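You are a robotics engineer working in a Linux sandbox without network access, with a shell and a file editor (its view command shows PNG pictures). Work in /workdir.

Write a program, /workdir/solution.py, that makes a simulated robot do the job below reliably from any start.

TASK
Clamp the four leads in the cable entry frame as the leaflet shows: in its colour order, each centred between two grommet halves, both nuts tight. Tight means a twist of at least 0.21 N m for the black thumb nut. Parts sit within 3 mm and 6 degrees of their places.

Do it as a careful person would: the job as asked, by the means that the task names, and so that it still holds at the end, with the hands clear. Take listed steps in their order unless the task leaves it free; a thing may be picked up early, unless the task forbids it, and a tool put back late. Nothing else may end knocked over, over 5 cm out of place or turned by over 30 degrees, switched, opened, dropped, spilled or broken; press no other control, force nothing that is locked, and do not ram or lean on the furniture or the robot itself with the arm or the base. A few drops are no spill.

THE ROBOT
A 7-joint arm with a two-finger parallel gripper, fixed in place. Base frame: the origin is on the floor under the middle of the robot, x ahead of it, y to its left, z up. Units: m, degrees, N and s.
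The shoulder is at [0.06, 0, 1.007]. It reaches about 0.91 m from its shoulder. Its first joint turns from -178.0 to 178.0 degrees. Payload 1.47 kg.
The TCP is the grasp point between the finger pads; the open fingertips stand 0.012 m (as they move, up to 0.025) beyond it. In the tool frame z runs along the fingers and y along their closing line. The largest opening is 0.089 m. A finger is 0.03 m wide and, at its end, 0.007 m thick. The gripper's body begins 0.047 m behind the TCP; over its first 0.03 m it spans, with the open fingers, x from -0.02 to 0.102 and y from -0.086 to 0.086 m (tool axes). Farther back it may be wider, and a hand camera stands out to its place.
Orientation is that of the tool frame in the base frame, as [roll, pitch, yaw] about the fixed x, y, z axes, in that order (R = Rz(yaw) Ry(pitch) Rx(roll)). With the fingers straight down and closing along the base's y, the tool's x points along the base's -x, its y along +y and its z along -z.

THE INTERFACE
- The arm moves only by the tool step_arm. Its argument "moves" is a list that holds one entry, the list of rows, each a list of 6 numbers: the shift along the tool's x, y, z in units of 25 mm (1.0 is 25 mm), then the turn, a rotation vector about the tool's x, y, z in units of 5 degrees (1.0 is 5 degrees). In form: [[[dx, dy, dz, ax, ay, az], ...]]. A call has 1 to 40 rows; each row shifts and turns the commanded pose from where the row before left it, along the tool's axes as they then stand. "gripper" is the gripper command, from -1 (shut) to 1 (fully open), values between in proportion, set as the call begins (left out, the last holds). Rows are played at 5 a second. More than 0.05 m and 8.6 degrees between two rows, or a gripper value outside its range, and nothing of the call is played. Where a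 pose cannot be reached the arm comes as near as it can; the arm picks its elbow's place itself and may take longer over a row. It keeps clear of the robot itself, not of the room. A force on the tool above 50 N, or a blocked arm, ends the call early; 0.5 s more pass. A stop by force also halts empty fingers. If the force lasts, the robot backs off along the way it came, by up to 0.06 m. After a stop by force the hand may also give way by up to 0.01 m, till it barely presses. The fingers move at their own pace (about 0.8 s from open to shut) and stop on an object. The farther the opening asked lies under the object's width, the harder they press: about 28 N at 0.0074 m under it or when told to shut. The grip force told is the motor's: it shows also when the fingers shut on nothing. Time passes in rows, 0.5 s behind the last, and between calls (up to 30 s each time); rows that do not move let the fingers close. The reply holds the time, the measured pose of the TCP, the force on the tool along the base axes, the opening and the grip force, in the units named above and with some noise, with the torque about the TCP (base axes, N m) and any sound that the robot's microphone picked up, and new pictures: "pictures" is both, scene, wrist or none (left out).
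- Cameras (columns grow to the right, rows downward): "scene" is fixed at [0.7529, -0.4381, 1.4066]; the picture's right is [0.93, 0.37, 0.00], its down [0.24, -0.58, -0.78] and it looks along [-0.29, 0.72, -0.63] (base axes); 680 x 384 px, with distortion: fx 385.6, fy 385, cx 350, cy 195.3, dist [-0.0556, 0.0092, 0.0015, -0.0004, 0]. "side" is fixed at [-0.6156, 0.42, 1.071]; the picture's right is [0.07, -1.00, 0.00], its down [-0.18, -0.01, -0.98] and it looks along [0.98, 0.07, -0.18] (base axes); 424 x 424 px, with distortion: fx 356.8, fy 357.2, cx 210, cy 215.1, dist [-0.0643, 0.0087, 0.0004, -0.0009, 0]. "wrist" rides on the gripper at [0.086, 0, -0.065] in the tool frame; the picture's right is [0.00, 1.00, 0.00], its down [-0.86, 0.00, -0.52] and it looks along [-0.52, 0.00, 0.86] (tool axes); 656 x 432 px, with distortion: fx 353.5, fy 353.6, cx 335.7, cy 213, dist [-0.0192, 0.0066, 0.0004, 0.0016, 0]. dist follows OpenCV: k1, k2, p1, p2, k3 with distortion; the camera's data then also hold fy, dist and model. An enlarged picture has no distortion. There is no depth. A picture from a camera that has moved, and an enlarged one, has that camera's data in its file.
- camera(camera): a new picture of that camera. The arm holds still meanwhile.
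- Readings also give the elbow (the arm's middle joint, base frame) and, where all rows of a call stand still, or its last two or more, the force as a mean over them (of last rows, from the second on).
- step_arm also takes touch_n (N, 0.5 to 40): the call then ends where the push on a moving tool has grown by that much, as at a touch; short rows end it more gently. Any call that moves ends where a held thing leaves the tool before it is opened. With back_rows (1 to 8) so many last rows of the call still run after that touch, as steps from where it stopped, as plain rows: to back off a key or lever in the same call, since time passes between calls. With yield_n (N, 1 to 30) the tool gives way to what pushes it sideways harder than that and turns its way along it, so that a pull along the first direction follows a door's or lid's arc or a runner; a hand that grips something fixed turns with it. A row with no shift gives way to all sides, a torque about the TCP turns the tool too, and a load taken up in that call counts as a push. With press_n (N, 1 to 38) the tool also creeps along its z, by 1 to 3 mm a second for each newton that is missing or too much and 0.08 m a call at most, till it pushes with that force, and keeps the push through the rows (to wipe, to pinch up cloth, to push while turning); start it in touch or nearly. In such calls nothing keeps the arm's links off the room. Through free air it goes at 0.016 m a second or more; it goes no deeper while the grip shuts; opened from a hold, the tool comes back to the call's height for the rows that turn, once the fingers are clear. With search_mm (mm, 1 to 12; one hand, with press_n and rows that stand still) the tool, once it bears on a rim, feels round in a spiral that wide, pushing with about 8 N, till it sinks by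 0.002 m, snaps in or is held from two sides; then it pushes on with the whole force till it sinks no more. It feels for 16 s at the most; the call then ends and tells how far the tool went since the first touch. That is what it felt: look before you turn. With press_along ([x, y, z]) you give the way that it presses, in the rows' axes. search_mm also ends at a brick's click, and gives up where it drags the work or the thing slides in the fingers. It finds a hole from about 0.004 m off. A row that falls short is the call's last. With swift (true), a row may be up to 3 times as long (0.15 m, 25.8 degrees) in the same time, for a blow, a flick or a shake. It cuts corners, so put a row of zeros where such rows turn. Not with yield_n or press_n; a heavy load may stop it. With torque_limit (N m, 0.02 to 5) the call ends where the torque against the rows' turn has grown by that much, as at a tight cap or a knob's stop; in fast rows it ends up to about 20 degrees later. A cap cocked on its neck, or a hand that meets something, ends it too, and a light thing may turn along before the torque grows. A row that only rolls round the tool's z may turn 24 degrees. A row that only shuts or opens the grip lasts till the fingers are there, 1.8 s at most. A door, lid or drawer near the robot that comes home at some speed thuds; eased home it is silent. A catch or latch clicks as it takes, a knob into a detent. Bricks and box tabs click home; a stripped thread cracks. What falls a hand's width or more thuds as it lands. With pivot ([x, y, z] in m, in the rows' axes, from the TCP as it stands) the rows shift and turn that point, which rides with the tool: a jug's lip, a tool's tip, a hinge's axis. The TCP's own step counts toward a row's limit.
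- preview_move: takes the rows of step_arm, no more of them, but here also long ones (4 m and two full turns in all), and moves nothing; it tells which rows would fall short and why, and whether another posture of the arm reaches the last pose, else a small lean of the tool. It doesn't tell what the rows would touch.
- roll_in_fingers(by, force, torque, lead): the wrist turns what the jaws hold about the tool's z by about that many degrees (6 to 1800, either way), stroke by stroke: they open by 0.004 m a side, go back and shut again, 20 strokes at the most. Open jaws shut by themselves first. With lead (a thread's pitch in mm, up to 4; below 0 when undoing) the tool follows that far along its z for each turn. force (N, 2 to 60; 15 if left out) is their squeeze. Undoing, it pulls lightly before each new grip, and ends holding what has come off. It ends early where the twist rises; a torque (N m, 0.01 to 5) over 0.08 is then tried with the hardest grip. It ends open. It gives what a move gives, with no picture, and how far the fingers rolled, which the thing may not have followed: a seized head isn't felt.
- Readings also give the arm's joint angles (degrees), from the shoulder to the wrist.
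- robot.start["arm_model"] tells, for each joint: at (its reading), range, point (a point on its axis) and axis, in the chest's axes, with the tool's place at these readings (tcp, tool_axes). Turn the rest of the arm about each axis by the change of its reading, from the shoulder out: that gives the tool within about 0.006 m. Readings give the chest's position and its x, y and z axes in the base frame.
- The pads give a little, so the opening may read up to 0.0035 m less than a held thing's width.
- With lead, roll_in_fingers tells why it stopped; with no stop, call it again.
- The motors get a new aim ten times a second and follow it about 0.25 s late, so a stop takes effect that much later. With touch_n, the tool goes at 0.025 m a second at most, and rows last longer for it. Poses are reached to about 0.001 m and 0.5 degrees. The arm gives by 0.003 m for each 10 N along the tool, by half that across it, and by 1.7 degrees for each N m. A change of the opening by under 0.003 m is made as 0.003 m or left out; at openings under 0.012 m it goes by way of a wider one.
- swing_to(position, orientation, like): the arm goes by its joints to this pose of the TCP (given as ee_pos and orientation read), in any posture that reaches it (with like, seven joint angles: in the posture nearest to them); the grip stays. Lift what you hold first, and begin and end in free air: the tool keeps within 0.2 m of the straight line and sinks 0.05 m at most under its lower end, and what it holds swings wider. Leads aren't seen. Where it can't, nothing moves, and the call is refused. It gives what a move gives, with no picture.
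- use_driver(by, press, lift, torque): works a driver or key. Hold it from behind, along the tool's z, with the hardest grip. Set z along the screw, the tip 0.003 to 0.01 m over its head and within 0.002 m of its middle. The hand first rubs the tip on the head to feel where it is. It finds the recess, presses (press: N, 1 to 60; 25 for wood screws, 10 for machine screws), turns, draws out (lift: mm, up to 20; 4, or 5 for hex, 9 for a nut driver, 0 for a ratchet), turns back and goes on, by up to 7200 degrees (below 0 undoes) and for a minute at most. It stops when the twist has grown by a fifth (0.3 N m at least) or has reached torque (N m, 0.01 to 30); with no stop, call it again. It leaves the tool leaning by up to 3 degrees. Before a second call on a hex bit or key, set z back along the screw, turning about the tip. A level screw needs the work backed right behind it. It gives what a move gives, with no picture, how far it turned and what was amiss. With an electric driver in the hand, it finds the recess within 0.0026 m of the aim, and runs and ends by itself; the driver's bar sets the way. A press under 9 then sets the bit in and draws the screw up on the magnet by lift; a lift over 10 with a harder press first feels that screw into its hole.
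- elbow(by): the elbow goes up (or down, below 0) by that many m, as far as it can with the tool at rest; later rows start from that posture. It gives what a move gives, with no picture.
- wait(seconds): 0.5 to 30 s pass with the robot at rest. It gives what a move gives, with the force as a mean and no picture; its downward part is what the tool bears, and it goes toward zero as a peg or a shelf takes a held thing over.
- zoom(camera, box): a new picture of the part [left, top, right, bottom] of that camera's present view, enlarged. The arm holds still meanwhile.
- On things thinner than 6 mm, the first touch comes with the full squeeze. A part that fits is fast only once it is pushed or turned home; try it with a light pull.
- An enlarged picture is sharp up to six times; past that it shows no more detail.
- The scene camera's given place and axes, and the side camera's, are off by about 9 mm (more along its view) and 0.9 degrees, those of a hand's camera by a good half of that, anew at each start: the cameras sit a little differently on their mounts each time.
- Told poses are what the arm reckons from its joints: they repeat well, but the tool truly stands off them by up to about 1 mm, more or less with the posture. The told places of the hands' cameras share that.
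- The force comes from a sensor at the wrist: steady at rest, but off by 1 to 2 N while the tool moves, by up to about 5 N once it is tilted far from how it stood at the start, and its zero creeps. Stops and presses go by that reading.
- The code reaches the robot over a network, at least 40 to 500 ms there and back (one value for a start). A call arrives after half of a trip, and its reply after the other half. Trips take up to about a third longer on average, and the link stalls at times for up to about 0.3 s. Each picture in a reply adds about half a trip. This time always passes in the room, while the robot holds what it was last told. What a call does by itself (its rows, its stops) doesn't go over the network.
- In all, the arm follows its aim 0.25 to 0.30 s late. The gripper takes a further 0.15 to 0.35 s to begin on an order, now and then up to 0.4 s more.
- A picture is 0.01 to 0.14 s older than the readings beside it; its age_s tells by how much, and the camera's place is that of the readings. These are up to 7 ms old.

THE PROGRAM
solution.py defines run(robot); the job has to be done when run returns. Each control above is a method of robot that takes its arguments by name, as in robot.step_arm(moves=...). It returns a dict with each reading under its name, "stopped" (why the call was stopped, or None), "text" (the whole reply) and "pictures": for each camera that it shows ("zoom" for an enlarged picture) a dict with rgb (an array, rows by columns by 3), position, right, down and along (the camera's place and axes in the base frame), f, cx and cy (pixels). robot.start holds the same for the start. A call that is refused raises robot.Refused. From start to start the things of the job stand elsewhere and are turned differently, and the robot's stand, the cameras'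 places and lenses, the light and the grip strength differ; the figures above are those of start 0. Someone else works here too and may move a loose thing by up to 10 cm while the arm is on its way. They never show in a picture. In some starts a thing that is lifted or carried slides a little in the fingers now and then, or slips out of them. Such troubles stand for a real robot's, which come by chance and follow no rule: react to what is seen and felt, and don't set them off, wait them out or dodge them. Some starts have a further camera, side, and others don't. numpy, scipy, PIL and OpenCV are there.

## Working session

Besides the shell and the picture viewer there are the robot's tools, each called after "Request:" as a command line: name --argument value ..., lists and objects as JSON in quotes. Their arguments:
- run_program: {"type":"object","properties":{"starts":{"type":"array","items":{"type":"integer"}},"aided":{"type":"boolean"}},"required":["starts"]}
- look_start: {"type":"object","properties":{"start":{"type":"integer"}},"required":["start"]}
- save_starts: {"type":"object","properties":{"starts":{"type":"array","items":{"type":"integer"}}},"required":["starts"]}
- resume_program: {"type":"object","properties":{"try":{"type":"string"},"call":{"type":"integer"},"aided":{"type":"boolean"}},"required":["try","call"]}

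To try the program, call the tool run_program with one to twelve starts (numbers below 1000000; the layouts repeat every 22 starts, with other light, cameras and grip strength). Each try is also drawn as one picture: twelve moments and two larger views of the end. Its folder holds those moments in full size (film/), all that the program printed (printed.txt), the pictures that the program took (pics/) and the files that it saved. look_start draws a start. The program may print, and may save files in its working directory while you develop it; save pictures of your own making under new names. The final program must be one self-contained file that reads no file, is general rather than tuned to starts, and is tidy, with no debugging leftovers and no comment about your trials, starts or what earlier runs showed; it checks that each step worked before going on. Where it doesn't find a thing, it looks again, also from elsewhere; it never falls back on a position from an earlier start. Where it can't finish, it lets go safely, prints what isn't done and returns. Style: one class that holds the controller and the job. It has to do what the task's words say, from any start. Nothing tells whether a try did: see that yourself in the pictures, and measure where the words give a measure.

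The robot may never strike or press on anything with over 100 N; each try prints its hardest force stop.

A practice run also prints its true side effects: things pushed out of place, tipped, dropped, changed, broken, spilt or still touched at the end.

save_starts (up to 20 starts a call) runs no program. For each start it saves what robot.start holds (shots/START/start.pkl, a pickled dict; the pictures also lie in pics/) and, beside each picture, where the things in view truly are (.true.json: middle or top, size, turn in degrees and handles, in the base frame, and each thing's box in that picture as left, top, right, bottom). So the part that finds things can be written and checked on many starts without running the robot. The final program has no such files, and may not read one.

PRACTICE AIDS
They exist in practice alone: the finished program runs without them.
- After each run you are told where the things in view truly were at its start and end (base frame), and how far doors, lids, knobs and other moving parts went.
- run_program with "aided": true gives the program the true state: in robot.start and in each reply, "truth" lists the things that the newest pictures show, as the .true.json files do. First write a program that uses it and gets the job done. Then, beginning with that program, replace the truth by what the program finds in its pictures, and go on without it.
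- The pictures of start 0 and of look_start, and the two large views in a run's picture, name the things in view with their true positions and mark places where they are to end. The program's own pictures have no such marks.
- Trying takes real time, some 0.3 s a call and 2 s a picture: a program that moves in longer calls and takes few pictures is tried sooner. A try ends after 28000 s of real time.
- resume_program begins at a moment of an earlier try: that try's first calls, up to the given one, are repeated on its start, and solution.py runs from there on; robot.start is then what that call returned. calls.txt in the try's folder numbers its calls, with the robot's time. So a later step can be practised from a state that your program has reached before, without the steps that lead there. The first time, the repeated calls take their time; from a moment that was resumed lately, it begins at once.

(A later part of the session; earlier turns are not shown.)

```bash
cd /workdir; cat src/geo.py src/kin.py src/models.py src/hand.py
```

```text
import contextlib
import functools
import itertools
from types import SimpleNamespace as Record

import cv2
import numpy as np
from scipy.spatial import ConvexHull
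from scipy.spatial.transform import Rotation

MM = 0.001
X, Y, Z = np.eye(3)
GRAIN = 4.0             # the least contrast that counts as an edge


# ---------------------------------------------------------------- poses

def unit(v):
    return v / np.maximum(np.linalg.norm(v, axis=-1, keepdims=True), 1e-12)


def spin(axis, degrees):
    return Rotation.from_rotvec(np.radians(degrees) * unit(np.asarray(axis, float))).as_matrix()


def pose(at=(0, 0, 0), axes=np.eye(3)):
    T = np.eye(4)
    T[:3, :3], T[:3, 3] = axes, at
    return T


def turned(axis, degrees):
    return pose(axes=spin(axis, degrees))


def lifted(T, by):
    return pose(by * Z) @ T


def inverse(T):
    return pose(-T[:3, :3].T @ T[:3, 3], T[:3, :3].T)


def carry(T, points):
    return np.asarray(points) @ T[:3, :3].T + T[:3, 3]


def nudged(T, d):
    """T shifted by d[:3] and turned by d[3:] (radians) about its origin, along the outer axes."""
    return pose(T[:3, 3] + d[:3], Rotation.from_rotvec(d[3:]).as_matrix() @ T[:3, :3])


def offset(A, B):
    """The nudge that takes pose A to pose B."""
    return np.r_[B[:3, 3] - A[:3, 3], Rotation.from_matrix(B[:3, :3] @ A[:3, :3].T).as_rotvec()]


def apart(A, B):
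    """Distance (m) and angle (degrees) between two poses."""
    d = offset(A, B)
    return np.linalg.norm(d[:3]), np.degrees(np.linalg.norm(d[3:]))


def angle(a, b):
    return np.degrees(np.arccos(np.clip(unit(a) @ unit(b), -1, 1)))


def heading(v):
    return np.degrees(np.arctan2(v[1], v[0]))


# ---------------------------------------------------------------- shapes

def solid(corners, smooth=0.0):
    """A convex body from its corners (mm). Edges flatter than `smooth` degrees show only in outline.

    An edge is a row of its two ends, the normals of its two faces and whether it is smooth."""
    corners = np.asarray(corners, float) * MM
    hull = ConvexHull(corners)
    planes = hull.equations
    edges = []
    for i, others in enumerate(hull.neighbors):
        for k, j in enumerate(others):
            bend = planes[i, :3] @ planes[j, :3]
            if j > i and bend < 0.99999:
                a, b = corners[np.delete(hull.simplices[i], k)]
                edges.append(np.r_[a, b, planes[i, :3], planes[j, :3], bend > np.cos(np.radians(smooth))])
    _, first = np.unique(np.round(planes, 6), axis=0, return_index=True)
    middle = (corners.min(0) + corners.max(0)) / 2
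    return Record(corners=corners, planes=planes[first], edges=np.array(edges), middle=middle,
                  radius=np.linalg.norm(corners - middle, axis=1).max())


def block(low, high, bevel=0.0):
    """A box between two corners (mm), with bevelled edges."""
    middle, half = np.add(low, high) / 2, np.abs(np.subtract(high, low)) / 2
    signs = np.array(list(itertools.product((-1, 1), repeat=3)))
    return solid([middle + s * (half - bevel * (1 - keep)) for s in signs for keep in np.eye(3)])


def plate(low, high, radius):
    """A box between two corners (mm), with the edges along y rounded."""
    middle, half = np.add(low, high) / 2, np.abs(np.subtract(high, low)) / 2
    signs = np.array(list(itertools.product((-1, 1), repeat=3)))
    return solid([middle + s * (half - radius * np.array([1 - np.cos(a), 0, 1 - np.sin(a)]))
                  for s in signs for a in np.linspace(0, np.pi / 2, 5)], smooth=25)


def lathe(profile, at=(0, 0, 0), axes=np.eye(3), sides=36):
    """A convex body of revolution about z from (radius, z) pairs (mm)."""
    rings = np.vstack([circle(r, (0, 0, z), sides) for r, z in profile])
    return solid(rings @ np.transpose(axes) + at, smooth=360 / sides + 8)


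def circle(radius, at, sides=36):
    a = np.linspace(0, 2 * np.pi, sides, endpoint=False)
    return np.c_[radius * np.cos(a), radius * np.sin(a), np.zeros(sides)] + at


def drawn(points, face, closed=True):
    """The edges of a line (mm) that lies on a face with the given normal."""
    a = np.asarray(points, float) * MM
    edges = np.c_[a, np.roll(a, -1, axis=0), np.tile(face, (len(a), 2)), np.zeros(len(a))]
    return edges if closed else edges[:-1]


def distance(points, solids):
    """How far the points lie outside the nearest of the solids; below zero inside."""
    out = np.full(len(points), np.inf)
    for s in solids:
        out = np.minimum(out, (points @ s.planes[:, :3].T + s.planes[:, 3]).max(1))
    return out


def pieces(edges, length):
    """The edges cut into short pieces: each piece's edge and two ends."""
    counts = np.ceil(np.linalg.norm(edges[:, 3:6] - edges[:, 0:3], axis=1) / length + 1e-6).astype(int)
    index = np.repeat(np.arange(len(edges)), counts)
    step = (edges[index, 3:6] - edges[index, 0:3]) / counts[index, None]
    first = edges[index, 0:3] + step * (np.arange(len(index)) - (np.cumsum(counts) - counts)[index])[:, None]
    return index, first, first + step


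def shape(solids, lines=(), cut=None, grain=2.5 * MM):
    """A body made of solids and drawn lines, without the edges that are buried or that `cut` takes away."""
    edges = list(lines)
    for s in solids:
        index, a, b = pieces(s.edges, 0.6 * MM)
        keep = distance((a + b) / 2, [o for o in solids if o is not s]) > 0.02 * MM
        if cut:
            keep &= ~cut((a + b) / 2 / MM)
        joined = keep[1:] & keep[:-1] & (index[1:] == index[:-1])
        begins, ends = keep & ~np.r_[False, joined], keep & ~np.r_[joined, False]
        edges.append(np.c_[a[begins], b[ends], s.edges[index[begins], 6:]])
    corners = np.vstack([s.corners for s in solids])
    points = np.vstack([corners] + [pieces(s.edges, grain)[1] for s in solids])
    _, first = np.unique(np.round(points / grain * 1.5), axis=0, return_index=True)
    return Record(solids=solids, edges=np.vstack(edges), corners=corners, points=points[first], riders=[],
                  low=corners.min(0), high=corners.max(0), radius=np.linalg.norm(corners, axis=1).max())


def squeezed(form, axis, ratio):
    """The shape, shortened a little along one of its own axes."""
    k = 1 + (ratio - 1) * np.abs(axis)
    solids = [solid(s.corners * k / MM) for s in form.solids]
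    return Record(**{**vars(form), "solids": solids, "edges": form.edges * np.r_[k, k, np.ones(7)]})


def riders(form, T):
    """The bodies that sit on a shape and move with it."""
    return [(other, T @ U) for other, U in form.riders]


def depths(eye, sights, bodies, margin=0.0):
    """How far from the eye each line of sight first meets one of the bodies, given as (shape, pose)."""
    out = np.full(len(sights), np.inf)
    for form, T in bodies:
        e, ways = carry(inverse(T), eye), sights @ T[:3, :3]
        for s in form.solids:
            to_middle = s.middle - e
            near = np.flatnonzero(to_middle @ to_middle - (ways @ to_middle) ** 2 < (s.radius + MM) ** 2)
            if len(near):
                rate = ways[near] @ s.planes[:, :3].T + 1e-12
                t = (margin - s.planes[:, :3] @ e - s.planes[:, 3]) / rate
                enter, leave = np.where(rate < 0, t, 0).max(1), np.where(rate > 0, t, np.inf).min(1)
                out[near] = np.minimum(out[near], np.where(enter < leave, enter, np.inf))
    return out


def hidden(points, eye, bodies, margin):
    return depths(eye, unit(points - eye), bodies, margin) < np.linalg.norm(points - eye, axis=1)


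def lowest(bodies):
    return min(carry(T, form.corners)[:, 2].min() for form, T in bodies)


def clearance(form, T, bodies, enough=20 * MM):
    """The least distance, up to `enough`, between a shape and the bodies; below zero where they overlap."""
    least = enough
    for other, U in bodies:
        if np.linalg.norm(T[:3, 3] - U[:3, 3]) < form.radius + other.radius + enough:
            for a, b, between in ((form, other, inverse(U) @ T), (other, form, inverse(T) @ U)):
                p = carry(between, a.points)
                p = p[np.all((p > b.low - enough) & (p < b.high + enough), axis=1)]
                if len(p):
                    least = min(least, distance(p, b.solids).min())
    return least


# ---------------------------------------------------------------- pictures

def project(view, points):
    p = carry(inverse(view.pose), points)
    return view.f * p[..., :2] / np.maximum(p[..., 2:], 1e-3) + view.centre


def rays(view, pixels):
    p = (np.asarray(pixels, float) - view.centre) / view.f
    return np.concatenate([p, np.ones_like(p[..., :1])], -1) @ view.pose[:3, :3].T


def inside(view, pixels, border=0):
    size = np.array(view.image.shape[1::-1])
    return np.all((pixels >= border) & (pixels <= size - 1 - border), axis=-1)


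def sample(image, pixels):
    p = np.asarray(pixels, np.float32)
    flat = p.reshape(len(p), -1, 2)
    values = cv2.remap(image, flat, None, cv2.INTER_LINEAR, borderMode=cv2.BORDER_REPLICATE)
    return values.reshape(p.shape[:-1] + image.shape[2:])


def edge_points(view, form, T, covers=(), spacing=5.0):
    """Points on the edges of a shape that the view should show, with the edges' normals in the picture."""
    eye = carry(inverse(T), view.pose[:3, 3])
    e = form.edges
    sight = eye - (e[:, 0:3] + e[:, 3:6]) / 2
    first, second = np.sum(sight * e[:, 6:9], 1) > 0, np.sum(sight * e[:, 9:12], 1) > 0
    index = np.flatnonzero((first != second) | first & (e[:, 12] == 0))
    a, b = project(view, carry(T, e[index, 0:3])), project(view, carry(T, e[index, 3:6]))
    length = np.minimum(np.linalg.norm(b - a, axis=1), 3000)
    ends = np.cumsum(length)
    stations = np.arange(spacing / 2, length.sum() - 1e-6, spacing)
    k = np.searchsorted(ends, stations)
    part = 1 - (ends[k] - stations) / length[k]
    index = index[k]
    world = carry(T, e[index, 0:3] + part[:, None] * (e[index, 3:6] - e[index, 0:3]))
    pixel = project(view, world)
    keep = inside(view, pixel, 4)
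    keep[keep] = ~hidden(world[keep], view.pose[:3, 3], [(form, T)], -0.1 * MM)
    keep[keep] = ~hidden(world[keep], view.pose[:3, 3], [*covers, *view.covers, *riders(form, T)], 0.4 * MM)
    normal = unit(b - a)[k] @ [[0, 1], [-1, 0]]
    return Record(world=world[keep], pixel=pixel[keep], normal=normal[keep])


def edge_peaks(view, marks, reach):
    """Sub-pixel places and weights of the contrast peaks that lie across each edge point."""
    across = marks.pixel[:, None] + np.arange(-reach - 2, reach + 3)[None, :, None] * marks.normal[:, None]
    along = marks.normal[:, None] @ [[0, 1], [-1, 0]]
    strips = sum(sample(view.image, across + t * along) for t in (-2, -1, 0, 1, 2)) / 5
    contrast = np.linalg.norm(strips[:, 2:] - strips[:, :-2], axis=2)
    left, mid, right = contrast[:, :-2], contrast[:, 1:-1], contrast[:, 2:]
    peak = (mid > left) & (mid >= right) & (mid > GRAIN)
    peak &= mid > 0.35 * cv2.dilate(contrast, np.ones((1, 7), np.uint8))[:, 1:-1]
    shift = 0.5 * (left - right) / np.minimum(left - 2 * mid + right, -1e-6)
    return np.arange(-reach, reach + 1) + np.clip(shift, -0.5, 0.5), peak * mid / (mid + 3 * GRAIN)


def match(view, marks, blur):
    """A soft choice among the peaks near each edge point: how far it lies off, and how sure it is."""
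    if not len(marks.pixel):
        return np.zeros(0), np.zeros(0)
    place, weight = edge_peaks(view, marks, int(2.5 * blur) + 1)
    weight = weight * np.exp(-0.5 * (place / blur) ** 2)
    total = weight.sum(1)
    return (weight * place).sum(1) / np.maximum(total, 1e-9), total / (total + 0.25)


def pixel_rates(view, marks, origin):
    """How far edge points move along their normals for a nudge of their body about the origin."""
    p = carry(inverse(view.pose), marks.world)
    g = np.c_[marks.normal, -np.sum(marks.normal * p[:, :2], 1) / p[:, 2]] * view.f / p[:, 2:]
    g = g @ view.pose[:3, :3].T
    return np.c_[g, np.cross(marks.world - origin, g)]


# ---------------------------------------------------------------- the arm's geometry

def read_chain(start):
    """The joint axes and the tool's pose at one set of joint readings, in the base frame."""
    model = start["arm_model"]
    chest = pose(start["chest position"], Rotation.from_matrix(np.transpose(start["chest axes"])).as_matrix())
    tool = pose(model["tcp"], Rotation.from_matrix(np.transpose(model["tool_axes"])).as_matrix())
    axes = unit(np.array(model["axis"]) @ chest[:3, :3].T)
    return Record(at=np.array(model["at"]), range=np.array(model["range"]), tool=chest @ tool, axes=axes,
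                  points=carry(chest, model["point"]), shoulder=carry(chest, model["point"][0]))


def forward(chain, joints):
    """The tool's pose, and each joint's point and axis, at these joint angles."""
    turns = Rotation.from_rotvec(chain.axes * np.radians(joints - chain.at)[:, None]).as_matrix()
    R, t = np.eye(3), np.zeros(3)
    points, axes = np.empty((7, 3)), np.empty((7, 3))
    for i, (turn, point) in enumerate(zip(turns, chain.points)):
        points[i], axes[i] = R @ point + t, R @ chain.axes[i]
        R = R @ turn
        t = points[i] - R @ point
    return pose(t, R) @ chain.tool, points, axes


def fingers_down(yaw):
    """Tool axes with the fingers straight down and the camera towards this heading."""
    return spin(Z, yaw) @ np.diag([1.0, -1.0, -1.0])


def posture(chain, T):
    """Elbow-up joint angles for a tool pose, well inside their ranges and with the elbow over the stand, or None."""
    out = T[:3, 3] - chain.shoulder
    roll = (heading(out) - heading(T[:3, 0] - T[2, 0] * T[:3, 2] / min(T[2, 2] - 1, -0.1)) + 180) % 360 - 180
    q = np.array([heading(out), 10, 0, 100, 0, 60, roll], float)
    keep_straight = np.diag([0, 0, 1, 0, 0.3, 0, 0]) * 1e-6
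    for _ in range(25):
        tool, points, axes = forward(chain, q)
        miss = offset(tool, T) * [1, 1, 1, 0.3, 0.3, 0.3]
        J = np.vstack([np.cross(axes, tool[:3, 3] - points).T, 0.3 * axes.T])
        step = np.degrees(np.linalg.solve(J.T @ J + keep_straight + 1e-8 * np.eye(7),
                                          J.T @ miss - keep_straight @ np.radians(q)))
        q += step * min(1, 25 / max(np.abs(step).max(), 1e-9))
        if q[3] < 10:
            return None
        if np.abs(step).max() < 0.05:
            break
    q[6] = (q[6] + 180) % 360 - 180
    free = np.all(q > chain.range[:, 0] + 8) and np.all(q < chain.range[:, 1] - 5)
    return q if free and np.linalg.norm(miss) < 0.3 * MM and q[1] > -38 and abs(q[2]) < 45 and q[3] > 24 else None


# ---------------------------------------------------------------- the things (mm, in their own axes)

SLOTS = (-72, -24, 24, 72)
STUDS = (-101, 101)
RIBS, RIB_TOP = (-70, 70), 15.0
RAIL_TOP, POST_TOP, STUD_TOP = 20.0, 56.0, 84.0
LEAFLET_LEAN = 60.5
SIDES = (-1, 1)


def frame_shape():
    """The label lies at negative x and y."""
    solids = [block((-125, -38, 0), (125, 38, 8.55), 2), block((-112, -17, 5), (112, 17, RAIL_TOP), 1)]
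    solids += [block((x - 6, -10, 15), (x + 6, 10, POST_TOP), 2) for x in (-48, 0, 48)]
    for x in STUDS:
        solids += [block((x - 11, -10, 15), (x + 11, 10, POST_TOP), 2),
                   lathe([(4, POST_TOP - 1), (4, STUD_TOP - 2.3), (3, STUD_TOP)], (x, 0, 0))]
    return shape(solids, [drawn([(-97, -34, 8.8), (-47, -34, 8.8), (-47, -22, 8.8), (-97, -22, 8.8)], Z)])


def half_shape(groove):
    """The groove runs along y, on top; four ears embrace the frame's posts."""
    ears = [block((a * 16.6, b * 10.6, -9), (a * 21.5, b * 17, 9), 0.6) for a in SIDES for b in SIDES]
    arc = np.linspace(0, np.pi, 13)
    lines = [drawn([(a * groove, -17, 9), (a * groove, 17, 9)], Z, False) for a in SIDES]
    lines += [drawn(np.c_[groove * np.cos(arc), np.full(13, b * 17), 9 - groove * np.sin(arc)], b * Y, False)
              for b in SIDES]
    return shape([block((-17.6, -17, -9), (17.6, 17, 9), 0.4)] + ears, lines,
                 cut=lambda p: np.hypot(p[:, 0], p[:, 2] - 9) < groove)


def lead_shape(r):
    """The lead runs along y: a cable of this radius with a ribbed boot and a plug at either end."""
    solids = [lathe([(r, -45), (r, 45)], axes=spin(X, 90), sides=24)]
    for end in SIDES:
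        for profile in ([(0.1, 44), (1.1, 46), (0.2, 48.2)], [(0.3, 48), (1.9, 50), (1.1, 52.2)],
                        [(1.2, 52), (2.45, 55), (2.45, 70.3)], [(2.5, 70.1), (3, 70.5), (3, 81.1), (2.3, 81.5)],
                        [(1, 81), (1, 86)]):
            solids.append(lathe(np.add(profile, (r, 0)), axes=spin(X, 90 * end), sides=24))
    return shape(solids)


def tray_shape():
    solids = [block((-125, -62.5, 0), (125, 62.5, 5.5), 0.8)]
    solids += [block((x - 4, 13, 3), (x + 4, 56, RIB_TOP), 1) for x in RIBS]
    for x in (-90, -35):
        solids += [lathe([(r, low), (r, high - 1), (r - 1, high)], (x, -32.5, 0), sides=18)
                   for r, low, high in ((6, 3, 15), (3, 14, 24))]
    return shape(solids)


def rack_shape():
    solids = [block((-100, -38, 0), (100, 38, 6), 0.8)]
    for y in (-34, 34):
        solids.append(block((-100, y - 4, 3), (100, y + 4, 18), 0.8))
        solids += [block((x + s * 7, y - 4.2, 15), (x + s * 12.5, y + 4.2, 28), 0.8)
                   for x in (-75, -25, 25, 75) for s in SIDES]
    return shape(solids)


def leaflet_shape():
    """The origin is the middle of the lower edge; the sheet leans back towards y."""
    lean = spin(X, LEAFLET_LEAN)
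    rules = [[(x, 9, 0), (x, 270, 0)] for x in (-200, -67, 67, 200)]
    rules += [[(-200, y, 0), (200, y, 0)] for y in (9, 96, 184, 270)]
    board = solid(np.array(list(itertools.product((-210, 210), (0, 300), (-3, 0)))) @ lean.T)
    return shape([board], [drawn(np.array(rule) @ lean.T, lean[:, 2], False) for rule in rules], grain=6 * MM)


def bar_shape():
    holes = [drawn(circle(4.6, (x, 0, 5.9 * s)), s * Z) for x in STUDS for s in SIDES]
    return shape([block((-111.85, -14.9, -5.85), (111.85, 14.9, 5.85))], holes)


def washer_shape():
    return shape([lathe([(10.5, -1.25), (10.5, 1.25)])], [drawn(circle(4.3, (0, 0, 1.25 * s)), s * Z) for s in SIDES])


def nut_shape():
    """The origin is the middle of the knurled head; the hub is below it."""
    return shape([lathe([(14.3, -5), (14.3, 5)]), lathe([(8, -9), (8, -4)])],
                 [drawn(circle(4.3, (0, 0, 5)), Z), drawn(circle(4.3, (0, 0, -9)), -Z)])


# ---------------------------------------------------------------- the hand (mm, in the tool's axes)

OPEN = 89 * MM
CAMERA = pose((0.086, 0, -0.065), spin(Y, -31.15) @ np.column_stack([Y, -X, Z]))


def fingertip(gap):
    """How far the fingertips stand beyond the TCP at this opening."""
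    return (np.sqrt(55 ** 2 - (gap / MM / 2 - 9) ** 2) - 29.75) * MM


def finger_shape(gap):
    """The pads and the ends of the fingers, exact enough to calibrate the camera on."""
    g, tip = gap / MM / 2, fingertip(gap) / MM
    solids = [plate((-15.9, s * (g + 2.05), tip - 45), (15.9, s * (g + 7.05), tip), 3.8) for s in SIDES]
    solids += [plate((-14.8, s * g, tip - 38.5), (14.8, s * (g + 2.04), tip - 1.25), 3.15) for s in SIDES]
    return shape(solids, cut=lambda p: (p[:, 2] < tip - 29) & (np.abs(p[:, 1]) > g + 0.5))


@functools.cache
def jaw_shape(millimetres):
    """The room that the fingers and their links take up."""
    g, tip = millimetres / 2, fingertip(millimetres * MM) / MM
    solids = []
    for s in SIDES:
        solids += [plate((-16, s * g, tip - 42), (16, s * (g + 7), tip), 3.8),
                   block((-9, s * (g + 6), tip - 40), (9, s * (g + 13.5), tip - 12)),
                   solid([(a * x, s * y, z) for a in SIDES for x, z, ys in
                          ((14, tip - 29, (g + 5, g + 22)), (20, -47, (g, g + 42)), (20, -80, (5, g + 42))) for y in ys])]
    return shape(solids)


@functools.cache
def wrist_shape():
    """The room that the hand's body, its camera and the wrist take up."""
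    return shape([block((-20, -45, -80), (20, 45, -47)), block((-42, -52, -175), (42, 52, -77), 8),
                  block((68, -24, -95), (106, 24, -45), 6), block((30, -20, -160), (95, 20, -85), 6),
                  block((-72, -22, -170), (-30, 22, -105), 4), lathe([(50, -340), (50, -160)], sides=12)], grain=8 * MM)


def jaws(gap):
    return jaw_shape(round(gap / MM))
```

```bash
cd /workdir; cat src/vision.py
```

```text
# ---------------------------------------------------------------- seeing

# Each tint's log ratios of red and of blue to green and its log brightness, all against the bench's,
# then their spreads.
TINTS = {
    "bench": (0.0, 0.0, -0.1, 0.035, 0.07, 0.45),
    "grey": (-0.09, 0.2, -0.3, 0.04, 0.06, 0.5),
    "paper": (-0.02, 0.17, 0.15, 0.04, 0.06, 0.3),
    "slate": (-0.22, 0.38, -0.6, 0.07, 0.09, 0.5),
    "blue": (-0.8, 1.0, -0.9, 0.3, 0.3, 0.5),
    "black": (-0.02, 0.15, -1.8, 0.12, 0.18, 0.35),
    "brass": (0.22, -0.85, -0.6, 0.1, 0.3, 0.45),
    "yellow": (0.15, -1.2, -0.2, 0.1, 0.3, 0.45),
    "orange": (0.75, -0.6, -0.3, 0.2, 0.3, 0.45),
    "green": (-1.2, -0.55, -0.8, 0.4, 0.25, 0.5),
}


def make_view(picture, position, mount, gap):
    """A picture of the wrist camera, taken with the TCP at this position."""
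    axes = Rotation.from_matrix(np.column_stack([picture[k] for k in ("right", "down", "along")])).as_matrix()
    tool = pose(position, axes @ CAMERA[:3, :3].T)
    rgb = np.asarray(picture["rgb"], np.float32)
    return Record(rgb=rgb, image=cv2.GaussianBlur(16 * np.sqrt(rgb + 4), (0, 0), 0.7), tool=tool, pose=tool @ mount,
                  f=picture["f"], centre=np.array([picture["cx"], picture["cy"]]) - 0.5, gap=gap,
                  covers=[(jaws(gap), tool)])


def hue_and_light(rgb):
    logs = np.log(cv2.GaussianBlur(rgb, (0, 0), 0.7) + 6)
    return logs[..., ::2] - logs[..., 1:2], logs.mean(2)


def bench_hue(pictures):
    """The commonest pale warm hue."""
    hues = np.vstack([hue[light > 4] for hue, light in (hue_and_light(rgb[::3, ::3]) for rgb in pictures)])
    counts, red, blue = np.histogram2d(*hues.T, bins=60, range=((-0.1, 0.3), (-0.6, -0.08)))
    i, j = np.unravel_index(cv2.GaussianBlur(counts, (0, 0), 2).argmax(), counts.shape)
    return np.array([red[i:i + 2].mean(), blue[j:j + 2].mean()], np.float32)


def add_tints(view, bench):
    """Gives the view, for each tint, a map of how likely each pixel is to have it."""
    hue, light = hue_and_light(view.rgb)
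    hue = hue - bench
    plain = np.linalg.norm(hue, axis=2) < 0.07
    plain &= light > np.percentile(light, 90) - 0.8
    light = light - (np.median(light[plain]) if plain.mean() > 0.02 else np.percentile(light, 90))
    features = np.dstack([hue, light])
    odds = {name: (1 + np.sum(((features - np.float32(t[:3])) / np.float32(t[3:])) ** 2, 2) / 6) ** -4.5
            / float(np.prod(t[3:])) ** 0.5 for name, t in TINTS.items()}
    total = sum(odds.values()) + 0.002
    view.tints = {name: odds[name] / total for name in odds}
    view.tints["grey"] = view.tints["paper"] = view.tints["white"] = view.tints["grey"] + view.tints["paper"]
    view.tints["brass"] = view.tints["yellow"] = view.tints["brass"] + view.tints["yellow"]
    view.tints["neutral"] = view.tints["black"] + view.tints["grey"]
    return view


def silhouette(view, bodies, grow=0):
    """The pixels that the bodies take up, and those within `grow` pixels of them."""
    mask = np.zeros(view.image.shape[:2], np.uint8)
    for form, T in bodies:
        for s in form.solids:
            pixels = np.clip(project(view, carry(T, s.corners)), -4000, 4000)
            hull = cv2.convexHull(np.round(8 * pixels).astype(np.int32))
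            cv2.fillConvexPoly(mask, hull, 1, shift=3)
            if grow:
                cv2.polylines(mask, [hull], True, 1, 2 * int(grow), shift=3)
    return mask > 0


def scale(view, T):
    """Pixels for each mm at the place of T."""
    return view.f * MM / np.linalg.norm(T[:3, 3] - view.pose[:3, 3])


def fit(views, form, T, spread, blurs, covers=(), axes=np.eye(3), slack=0.5 * MM):
    """The pose near T at which the shape's edges lie best on those in the views.

    `spread` tells how far off T may be (mm and degrees, along `axes`). `blurs` (mm) narrow the choice of
    edges round by round. Each of several views may stand off its told place a little."""
    basis = np.kron(np.eye(2), axes)
    prior = basis @ np.diag(np.r_[np.multiply(spread[:3], MM), np.radians(spread[3:])] ** -2.0) @ basis.T
    firmness = (slack if len(views) > 1 else 1e-6) ** -2
    shifts, guess = np.zeros((len(views), 3)), T
    for blur in blurs:
        H, g, terms = prior.copy(), prior @ offset(T, guess), []
        for view, shift in zip(views, shifts):
            U = pose(shift) @ T
            pixels = max(blur * scale(view, T), 1.0)
            marks = edge_points(view, form, U, covers, max(3.0, min(pixels, 8.0)))
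            gap, sure = match(view, marks, pixels)
            J = pixel_rates(view, marks, U[:3, 3])
            weighted = J.T * sure / (1 + pixels ** 2 / 2)
            A, b = weighted @ J, weighted @ gap * 1.3
            K, c = np.linalg.inv(A[:3, :3] + firmness * np.eye(3)), b[:3] - firmness * shift
            H += A - A[:, :3] @ K @ A[:3]
            g += b - A[:, :3] @ K @ c
            terms.append((K, c, A[:3]))
        step = np.linalg.solve(H, g)
        for shift, (K, c, A) in zip(shifts, terms):
            shift += K @ (c - A @ step)
        T = nudged(T, step)
    return T


def support(views, form, T, covers=(), blur=0.4):
    """The share of the shape's edges that the views bear out: of all, and of those that face the worst way."""
    sure, rates = [], []
    for view in views:
        marks = edge_points(view, form, T, covers, 3.0)
        sure.append(match(view, marks, max(blur * scale(view, T), 1.0))[1])
        rates.append(unit(pixel_rates(view, marks, T[:3, 3])[:, :3])[:, :2])
    sure, rates = np.concatenate(sure), np.vstack(rates)
    worst = np.linalg.eigvals(np.linalg.solve(rates.T @ rates + 3 * np.eye(2), rates.T * sure @ rates)).real.min()
    return sure.sum() / (len(sure) + 5), worst


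def fill(views, form, T, tint, covers=()):
    """How much of what shows of the shape has the tint, less how much of the strip around it has.

    Where most of either is covered, the little that shows counts for less."""
    totals = np.zeros((2, 3))
    for view in views:
        others, eye = [*covers, *view.covers, *riders(form, T)], view.pose[:3, 3]
        within = np.argwhere(silhouette(view, [(form, T)]))
        stride = 1 + len(within) // 400
        sights = unit(rays(view, within[::stride, ::-1]))
        shown = within[::stride][depths(eye, sights, [(form, T)]) < depths(eye, sights, others, 0.3 * MM)]
        strip = silhouette(view, [(form, T)], 2 + 3 * scale(view, T)) & ~silhouette(view, [(form, T)], 1)
        bare = strip & ~silhouette(view, others, 1)
        totals += [(stride * view.tints[tint][tuple(shown.T)].sum(), stride * len(shown), 0.35 * len(within)),
                   (view.tints[tint][bare].sum(), bare.sum(), 0.6 * strip.sum())]
    share = totals[:, 0] / (totals[:, 1:].max(1) + 10)
    return share[0] - 0.7 * share[1]


def plan_view(views, tints, low, size, cell, z, covers):
    """Maps of the tints on the level z, from the corner `low` on, without what the bodies cover."""
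    level = np.array([[cell, 0, low[0]], [0, cell, low[1]], [0, 0, z]])
    sums = np.zeros((size[1], size[0], len(tints) + 1), np.float32)
    for view in views:
        K = np.array([[view.f, 0, view.centre[0]], [0, view.f, view.centre[1]], [0, 0, 1]])
        to_picture = K @ view.pose[:3, :3].T @ (level - np.outer(view.pose[:3, 3], Z))
        rows, columns = np.indices(view.image.shape[:2], np.float32)
        steep = np.maximum(-unit(rays(view, np.dstack([columns, rows])[::8, ::8]))[..., 2], 0) ** 8
        weight = cv2.resize(steep.astype(np.float32), view.image.shape[1::-1]) * ~silhouette(view, view.covers, 2)
        free = ~silhouette(view, covers, 1)
        layers = np.dstack([view.tints[t] * weight * free for t in tints] + [weight * (0.02 + 0.98 * free)])
        sums += cv2.warpPerspective(layers.astype(np.float32), to_picture, size,
                                    flags=cv2.INTER_LINEAR | cv2.WARP_INVERSE_MAP)
    return {t: sums[..., i] / (sums[..., -1] + 1e-4) for i, t in enumerate(tints)}


def sightings(views, sort, z, area, covers, most, faintest):
    """The poses on the level z, within the area's outline, at which the marks of a kind show best."""
    marks, headings, cell = sort.marks, sort.headings, sort.cell
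    margin = max(np.linalg.norm(points, axis=1).max() for _, _, points in marks) * MM + 2 * cell
    low, (n, m) = area.min(0) - margin, ((np.ptp(area, axis=0) + 2 * margin) / cell + 2).astype(int).tolist()
    maps = plan_view(views, list({tint: 0 for tint, _, _ in marks}), low, (n, m), cell, z, covers)
    within = cv2.fillConvexPoly(np.zeros((m, n), np.uint8), np.int32((area - low) / cell), 1)
    rows, columns = np.nonzero(within * cv2.dilate(maps[marks[0][0]], np.ones((5, 5), np.uint8)) > 0.4)
    places, index = low + cell * np.c_[columns, rows], rows * n + columns
    scores = np.zeros((len(index), len(headings)), np.float32)
    for k, yaw in enumerate(headings):
        for tint, weight, points in marks:
            steps = np.round(points @ spin(Z, yaw)[:2, :2].T * MM / cell).astype(int) @ [1, n]
            scores[:, k] += weight * maps[tint].ravel()[index[:, None] + steps].mean(1)
    found, best = [], scores.max(1, initial=0)
    while len(found) < most and best.max(initial=0) > faintest:
        i = best.argmax()
        found.append((best[i], pose((*places[i], z), spin(Z, headings[scores[i].argmax()]))))
        best[np.linalg.norm(places - places[i], axis=1) < max(18 * MM, margin / 3)] = 0
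    return found


def patch(x, y, step=6.0):
    """Points that fill the box between these pairs of bounds."""
    return np.array(list(itertools.product(*(np.linspace(*b, 2 + int((b[1] - b[0]) / step)) for b in (x, y)))))


def border(x, y, step=8.0):
    points = patch((-x, x), (-y, y), step)
    return points[(np.abs(points) > [x - 0.1, y - 0.1]).any(1)]


def ring(radius):
    return circle(radius, (0, 0, 0), 14)[:, :2]


def calibrate(views):
    """The camera's true place on the hand, from pictures of the open fingers, and how well they bear it out."""
    form = finger_shape(views[0].gap)
    fixed = [Record(**{**vars(view), "pose": CAMERA, "covers": []}) for view in views]
    shifts = np.array(list(itertools.product(range(-18, 19, 2), range(-18, 19, 2), range(-30, 31, 2))))
    shifts, contrast = shifts @ CAMERA[:3, :3].T * MM, 0
    for view in fixed:
        marks, bare = edge_points(view, form, LEVEL, spacing=8), np.float32(~silhouette(view, [(form, LEVEL)]))
        outward = sum(s * sample(bare, marks.pixel + 3 * s * marks.normal).ravel() for s in SIDES)
        grey, pixels = cv2.GaussianBlur(view.image.mean(2), (0, 0), 4), project(view, marks.world + shifts[:, None])
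        contrast += sum(s * sample(grey, pixels + 8 * s * marks.normal) for s in SIDES) @ outward
    results = []
    for shift in shifts[np.argsort(-contrast)[:8]]:
        T = fit(fixed, form, pose(shift), (3, 3, 3, 0.01, 0.01, 0.01), (1.5, 1.5, 1, 1), slack=1e-6)
        T = fit(fixed, form, T, (2, 2, 2, 1, 1, 1), (1, 0.7, 0.5, 0.4, 0.3, 0.2, 0.2, *[0.1] * 5), slack=1e-6)
        results.append((inverse(T) @ CAMERA, support(fixed, form, T, blur=0.15)[0]))
    return max(results, key=lambda result: result[1])


# ---------------------------------------------------------------- finding things

PARTS = ("half", "lead", "bar", "washer", "nut")
LEAD_COLOURS = ("orange", "yellow", "green", "white")
HIGH_LEVELS = np.array([24, 36, 48, 60, 72]) * MM
LEVEL, OVER, ACROSS = np.eye(4), turned(X, 180), turned(Z, 90)


def kind(name, forms, tint, count, marks, headings, cell, levels, rests, spread, tumbles=()):
    """How to know a kind of thing.

    Its `marks` are sought at these headings, on a map with cells of this size, at these levels (mm) above the
    bench. `rests` are the ways it mostly lies, against the pattern's pose, and `tumbles` the ways it may be turned
    after a fall."""
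    return Record(name=name, role=name.split()[-1], forms=forms, tint=tint, count=count,
                  marks=[(tint, *m) if len(m) == 2 else m for m in marks], headings=headings, cell=cell * MM,
                  levels=np.multiply(levels, MM), rests=rests, spread=spread, tumbles=tumbles)


def catalogue():
    def lowered(mm, T=LEVEL):
        return pose((0, 0, -mm * MM)) @ T

    def all_round(axis, tilts, step, end=360):
        return [turned(Z, yaw) @ turned(axis, tilt) for tilt in tilts for yaw in range(0, end, step)]

    both_ways, disc = [LEVEL, turned(Z, 180)], np.vstack([ring(7), ring(12)])
    flat, loose = (6, 6, 0.3, 0.05, 0.05, 4), (6, 6, 8, 10, 10, 10)
    kinds = [
        kind("leaflet", [leaflet_shape()], "paper", 1,
             [(1, patch((-200, 200), (4, 40), 20)), (-1, patch((-200, 200), (-14, -8), 20)),
              (-0.5, np.array([(-226, 2), (226, 2), (-235, 8), (235, 8)]))],
             range(0, 360, 3), 6, [3], [pose((x * MM, y * MM, 0)) for x in (-12, 0, 12) for y in (-8, 0, 8)],
             (15, 15, 0.3, 0.2, 0.05, 4)),
        kind("frame", [frame_shape()], "grey", 1,
             [(1, patch((-118, 118), (-32, 32), 16)), (-0.7, border(134, 48, 16)),
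              ("yellow", 0.5, patch((-90, -54), (-30, -26), 12))], range(0, 360, 4), 4, [9], [lowered(9)], flat),
        kind("tray", [tray_shape()], "slate", 1, [(1, patch((-118, 118), (-56, 56), 16)), (-0.7, border(133, 70, 16))],
             range(0, 180, 4), 4, [5], [lowered(5, T) for T in both_ways], flat),
        kind("rack", [rack_shape()], "slate", 1, [(1.4, patch((-95, 95), (-33, 33), 10)), (-0.7, border(108, 47, 12))],
             range(0, 180, 4), 4, [10], [lowered(10)], flat),
        kind("bar", [bar_shape()], "grey", 1, [(1, patch((-106, 106), (-9, 9), 9)), (-0.8, border(121, 23, 12))],
             range(0, 180, 3), 3, [14], [LEVEL], loose,
             [turned(Y, pitch) @ turned(X, roll) for pitch in (0, 14, -14) for roll in (0, 45, 90, -45)]),
        kind("washer", [washer_shape()], "brass", 2, [(1, ring(7)), (-1, ring(16))], [0], 1.5, [10], [LEVEL],
             (5, 5, 6, 15, 15, 1), [LEVEL, *all_round(X, (30, 65), 45)]),
        kind("nut", [nut_shape()], "black", 2,
             [(tint, *mark) for tint in ("neutral", "black") for mark in ((0.5, disc), (-0.5, ring(22)))], [0], 2, [13],
             [LEVEL], (5, 5, 6, 12, 12, 1), [LEVEL, OVER, *all_round(X, (25, 60, 90, 120, 155), 45)]),
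    ]
    for colour, groove in (("blue", 8.2), ("black", 5.6)):
        kinds.append(kind(colour + " half", [half_shape(groove)], colour, 4,
                          [(1, patch((-17, 17), (-14, 14))), (-0.8, border(28, 24))], range(0, 180, 10), 2, [9],
                          [LEVEL, OVER, ACROSS, ACROSS @ OVER], (5, 5, 4, 6, 6, 12),
                          all_round(X, (0, 30, -30, 90), 30, 180) + all_round(Y, (30, -30, 90), 30, 180)))
    forms = [lead_shape(7.5), lead_shape(5)]
    boots = np.vstack([patch((50 * s, 66 * s)[::s], (-3, 3)) for s in SIDES])
    for colour in LEAD_COLOURS:
        kinds.append(kind(colour + " lead", forms, colour, 1,
                          [(0.7, patch((-38, 38), (-2, 2))), ("black", 0.5, boots), (-0.6, patch((-30, 30), (-15, 15), 31))],
                          range(0, 180, 4), 2, [11, 24], [ACROSS], loose,
                          [turned(X, tilt) for tilt in (0, 15, -15, 30, -30, 50, -50)]))
    return {sort.name: sort for sort in kinds}


def body(thing):
    return thing.form, thing.T


def seeing(views, form, T, most=4):
    """The views that show the shape best."""
    points = carry(T, form.points[::max(1, len(form.points) // 40)])
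    worth = []
    for view in views:
        eye = view.pose[:3, 3]
        seen = inside(view, project(view, points), 3) & ~hidden(points, eye, view.covers, 0)
        worth.append(seen.mean() ** 2 * scale(view, T) * max(unit(eye - T[:3, 3])[2], 0) if seen.mean() > 0.2 else 0)
    return [views[i] for i in np.argsort(worth)[::-1][:most] if worth[i] > 0.15 * max(worth)]


def grade(views, sort, form, T, covers):
    """How well the views bear out a thing at this pose: above 1 it is surely there.

    Of a lead only the cable is coloured. A nut is glossy and may look any shade of grey."""
    tinted = Record(solids=form.solids[:1], riders=[]) if sort.role == "lead" else form
    tints = (sort.tint, "neutral") if sort.role == "nut" else (sort.tint,)
    return support(views, form, T, covers)[0] + max(fill(views, tinted, T, tint, covers) for tint in tints)


def nearby(bodies, form, T, margin=40 * MM):
    return [(f, U) for f, U in bodies if np.linalg.norm(U[:3, 3] - T[:3, 3]) < f.radius + form.radius + margin]


def shows_groove(views, T):
    """Whether the upper face of a grommet half is shaded by its groove rather than plain."""
    x, y = np.meshgrid(np.arange(-13, 14), np.arange(-12, 13, 2), indexing="ij")
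    points = carry(T, np.dstack([x, y, np.full(x.shape, 9 * np.sign(T[2, 2]))]) * MM)
    ripples = []
    for view in views:
        pixels = project(view, points)
        if inside(view, pixels).all() and not hidden(points.reshape(-1, 3), view.pose[:3, 3], view.covers, 0).any():
            shade = np.median(sample(view.image, pixels).mean(2), axis=1)
            ripples.append(np.std(shade - np.polyval(np.polyfit(x[:, 0], shade, 1), x[:, 0])))
    return np.median(ripples) > 2.5 if ripples else T[2, 2] > 0


def upright(role, T):
    """The same pose of a symmetric thing, described with its z as far up as its symmetry allows."""
    if role == "lead":
        return T @ turned(Y, np.degrees(np.arctan2(T[2, 0], T[2, 2])))
    if role in ("bar", "washer") and T[2, 2] < 0:
        T = T @ OVER
    if role in ("washer", "nut"):
        return T @ turned(Z, heading(T[2, :2]))
    return T


def best_fit(views, sort, guesses, covers):
    """The thing of this kind that fits the views best, from guesses (shape, pose)."""
    views, covers = seeing(views, *guesses[0]), nearby(covers, *guesses[0])
    grades = [0]
    size = np.clip(guesses[0][0].radius / (60 * MM), 1, 2)
    for blurs, spare, keep in ((size * np.array([3, 3, 2, 1.5, 1]), guesses[:1], 4),
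                               ((1.5, 1, 0.7, 0.5, 0.4, 0.3, 0.3, 0.2), [], 1)):
        if views:
            guesses = spare + [(form, fit(views, form, T, sort.spread, blurs, covers)) for form, T in guesses]
            grades = [grade(views, sort, form, T, covers) for form, T in guesses]
            guesses = [guesses[i] for i in np.argsort(grades)[::-1][:keep]]
    form, T = guesses[0]
    if sort.role == "half" and views:
        other = fit(views, form, T @ OVER, sort.spread, (0.5, 0.3, 0.2), covers)
        if abs(T[2, 2]) > 0.8:
            T = T if shows_groove(views, T) == (T[2, 2] > 0) else other
        else:
            T = max((T, other), key=lambda U: support(views, form, U, covers)[0])
    return Record(kind=sort, name=sort.name, role=sort.role, form=form, T=upright(sort.role, T), grade=max(grades), seat=None)


def tumbled_fit(views, seen, covers, bench):
    """The thing that fits the views best among all the ways it may have come to lie where it was seen."""
    for _ in range(3):
        place = pose(seen.T[:3, 3], spin(Z, heading(seen.T[:3, 0])))
        guesses = [(seen.form, lifted(T, max(0, bench - lowest([(seen.form, T)]))))
                   for T in (seen.T, *(place @ tumble for tumble in seen.kind.tumbles))]
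        seen, before = best_fit(views, seen.kind, guesses, covers), seen
        if seen.grade < before.grade + 0.05:
            break
    return seen


def covering(things, name):
    """The bodies that may hide a thing of this name; the tray and the rack only lie under others."""
    return [body(t) for t in things if t.role not in ("tray", "rack") or name in ("tray", "rack")]


def sure(thing):
    """Whether a sighting can be trusted; what carries other things shows less of itself."""
    return thing.grade > (0.9 if thing.role in ("tray", "rack") or thing.form.riders else 1.15)


def candidates(views, sort, things, bench, area, anyhow, hints):
    """The best fits of a kind to the places where its marks show, and to the hinted poses."""
    covers, wanted = covering(things, sort.name), missing(things, sort)
    tumbled = anyhow and sort.role in PARTS
    masks = [body(t) for t in things if t.kind.tint == sort.tint or t.role == "lead"] if anyhow else covers
    most, faintest = (wanted + 6, 0.1) if tumbled else (wanted + 3, 0.25)
    seen = [s for z in (*sort.levels, *(HIGH_LEVELS if tumbled else ()))
            for s in sightings(views, sort, bench + z, area, masks, most, faintest)]
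    places = []
    for strength, T in sorted(seen, key=lambda s: -s[0]):
        if strength > 0.55 * max(s for s, _ in seen) and sum(np.hypot(*(T - U)[:2, 3]) < 25 * MM for U in places) < 2:
            places.append(T)
    fits = [best_fit(views, sort, [(form, T @ rest) for form in sort.forms for rest in sort.rests], covers)
            for T in places[:most]]
    fits += [best_fit(views, sort, [(form, T) for form in sort.forms], covers) for name, T in hints if name == sort.name]
    if not tumbled:
        return fits
    fits = [tumbled_fit(views, t, covers, bench) for t in sorted(fits, key=lambda t: -t.grade)[:wanted + 2]]
    under = [body(t) for t in things if t.role != "leaflet"]
    return [t for t in fits if min(lowest([body(t)]) - bench, clearance(*body(t), under)) < 8 * MM]


def search(views, kinds, things, bench, area, anyhow=False, hints=()):
    """The missing things of these kinds that the views show within the area's outline.

    With `anyhow` they may also have tumbled, or lie on top of others."""
    found = [thing for sort in kinds if missing(things, sort)
             for thing in candidates(views, sort, things, bench, area, anyhow, hints)]
    new = []
    for thing in sorted(filter(sure, found), key=lambda t: -t.grade):
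        if missing(things + new, thing.kind) and not any(same_place(thing, other) for other in things + new):
            new.append(thing)
    return new


def missing(things, sort):
    return sort.count - sum(t.kind is sort for t in things)


def same_place(thing, other):
    """Whether two sightings cannot both be true."""
    if "tray" in (thing.role, other.role) or "rack" in (thing.role, other.role):
        return False
    return np.linalg.norm(thing.T[:3, 3] - other.T[:3, 3]) < 8 * MM or clearance(*body(thing), [body(other)]) < -4 * MM


def bench_level(views, middle, levels):
    """The one of the levels on which the views agree best about where the bench is bare."""
    places = patch((-0.6, 0.6), (-0.6, 0.6), 0.008) + middle[:2]
    layers = [np.dstack([view.tints["bench"], ~silhouette(view, view.covers, 3)]) for view in views]

    def discord(z):
        pixels = [project(view, np.c_[places, np.full(len(places), z)]) for view in views]
        bare, seen = np.array([sample(layer, p) * inside(view, p)[:, None]
                               for view, layer, p in zip(views, layers, pixels)]).T
        mean = np.sum(seen * bare, 1, keepdims=True) / (seen.sum(1, keepdims=True) + 1e-6)
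        return np.average((bare - mean) ** 2, weights=seen)

    return min(levels, key=discord)


def bench_outline(views, level, middle):
    """The corners of the bench's top."""
    low, cell = middle[:2] - 0.8, 0.008
    bare = plan_view(views, ["bench"], low, (200, 200), cell, level, [])["bench"] > 0.5
    bare = cv2.morphologyEx(bare.astype(np.uint8), cv2.MORPH_OPEN, np.ones((3, 3), np.uint8))
    contours = cv2.findContours(bare, cv2.RETR_EXTERNAL, cv2.CHAIN_APPROX_SIMPLE)[0]
    return np.float32(low + cell * cv2.convexHull(max(contours, key=cv2.contourArea))[:, 0])


def colour_order(view, leaflet):
    """The leads' colours in the leaflet's view from above, from the end with the label on; None if unclear."""
    def share(tint, points):
        points = np.c_[points, np.zeros(len(points))] * MM
        return sample(view.tints[tint], project(view, carry(leaflet @ turned(X, LEAFLET_LEAN), points))[None]).mean()

    readings = []
    for middle, way in itertools.product(patch((130, 140), (42, 52), 1.0), SIDES):
        label = share("yellow", middle + way * np.array([(-36, -11), (-34, -11), (-23, -11), (-21, -11)]))
        lanes = [{colour: share(colour, middle + way * np.array([(0.4 * x, y) for y in (10, 12, 14)]))
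                  for colour in LEAD_COLOURS} for x in SLOTS]
        order = max(itertools.permutations(LEAD_COLOURS), key=lambda o: sum(lane[c] for lane, c in zip(lanes, o)))
        readings.append((min(label, *(lane[colour] for lane, colour in zip(lanes, order))), order))
    clarity, order = max(readings)
    return order if clarity > 0.5 else None
```

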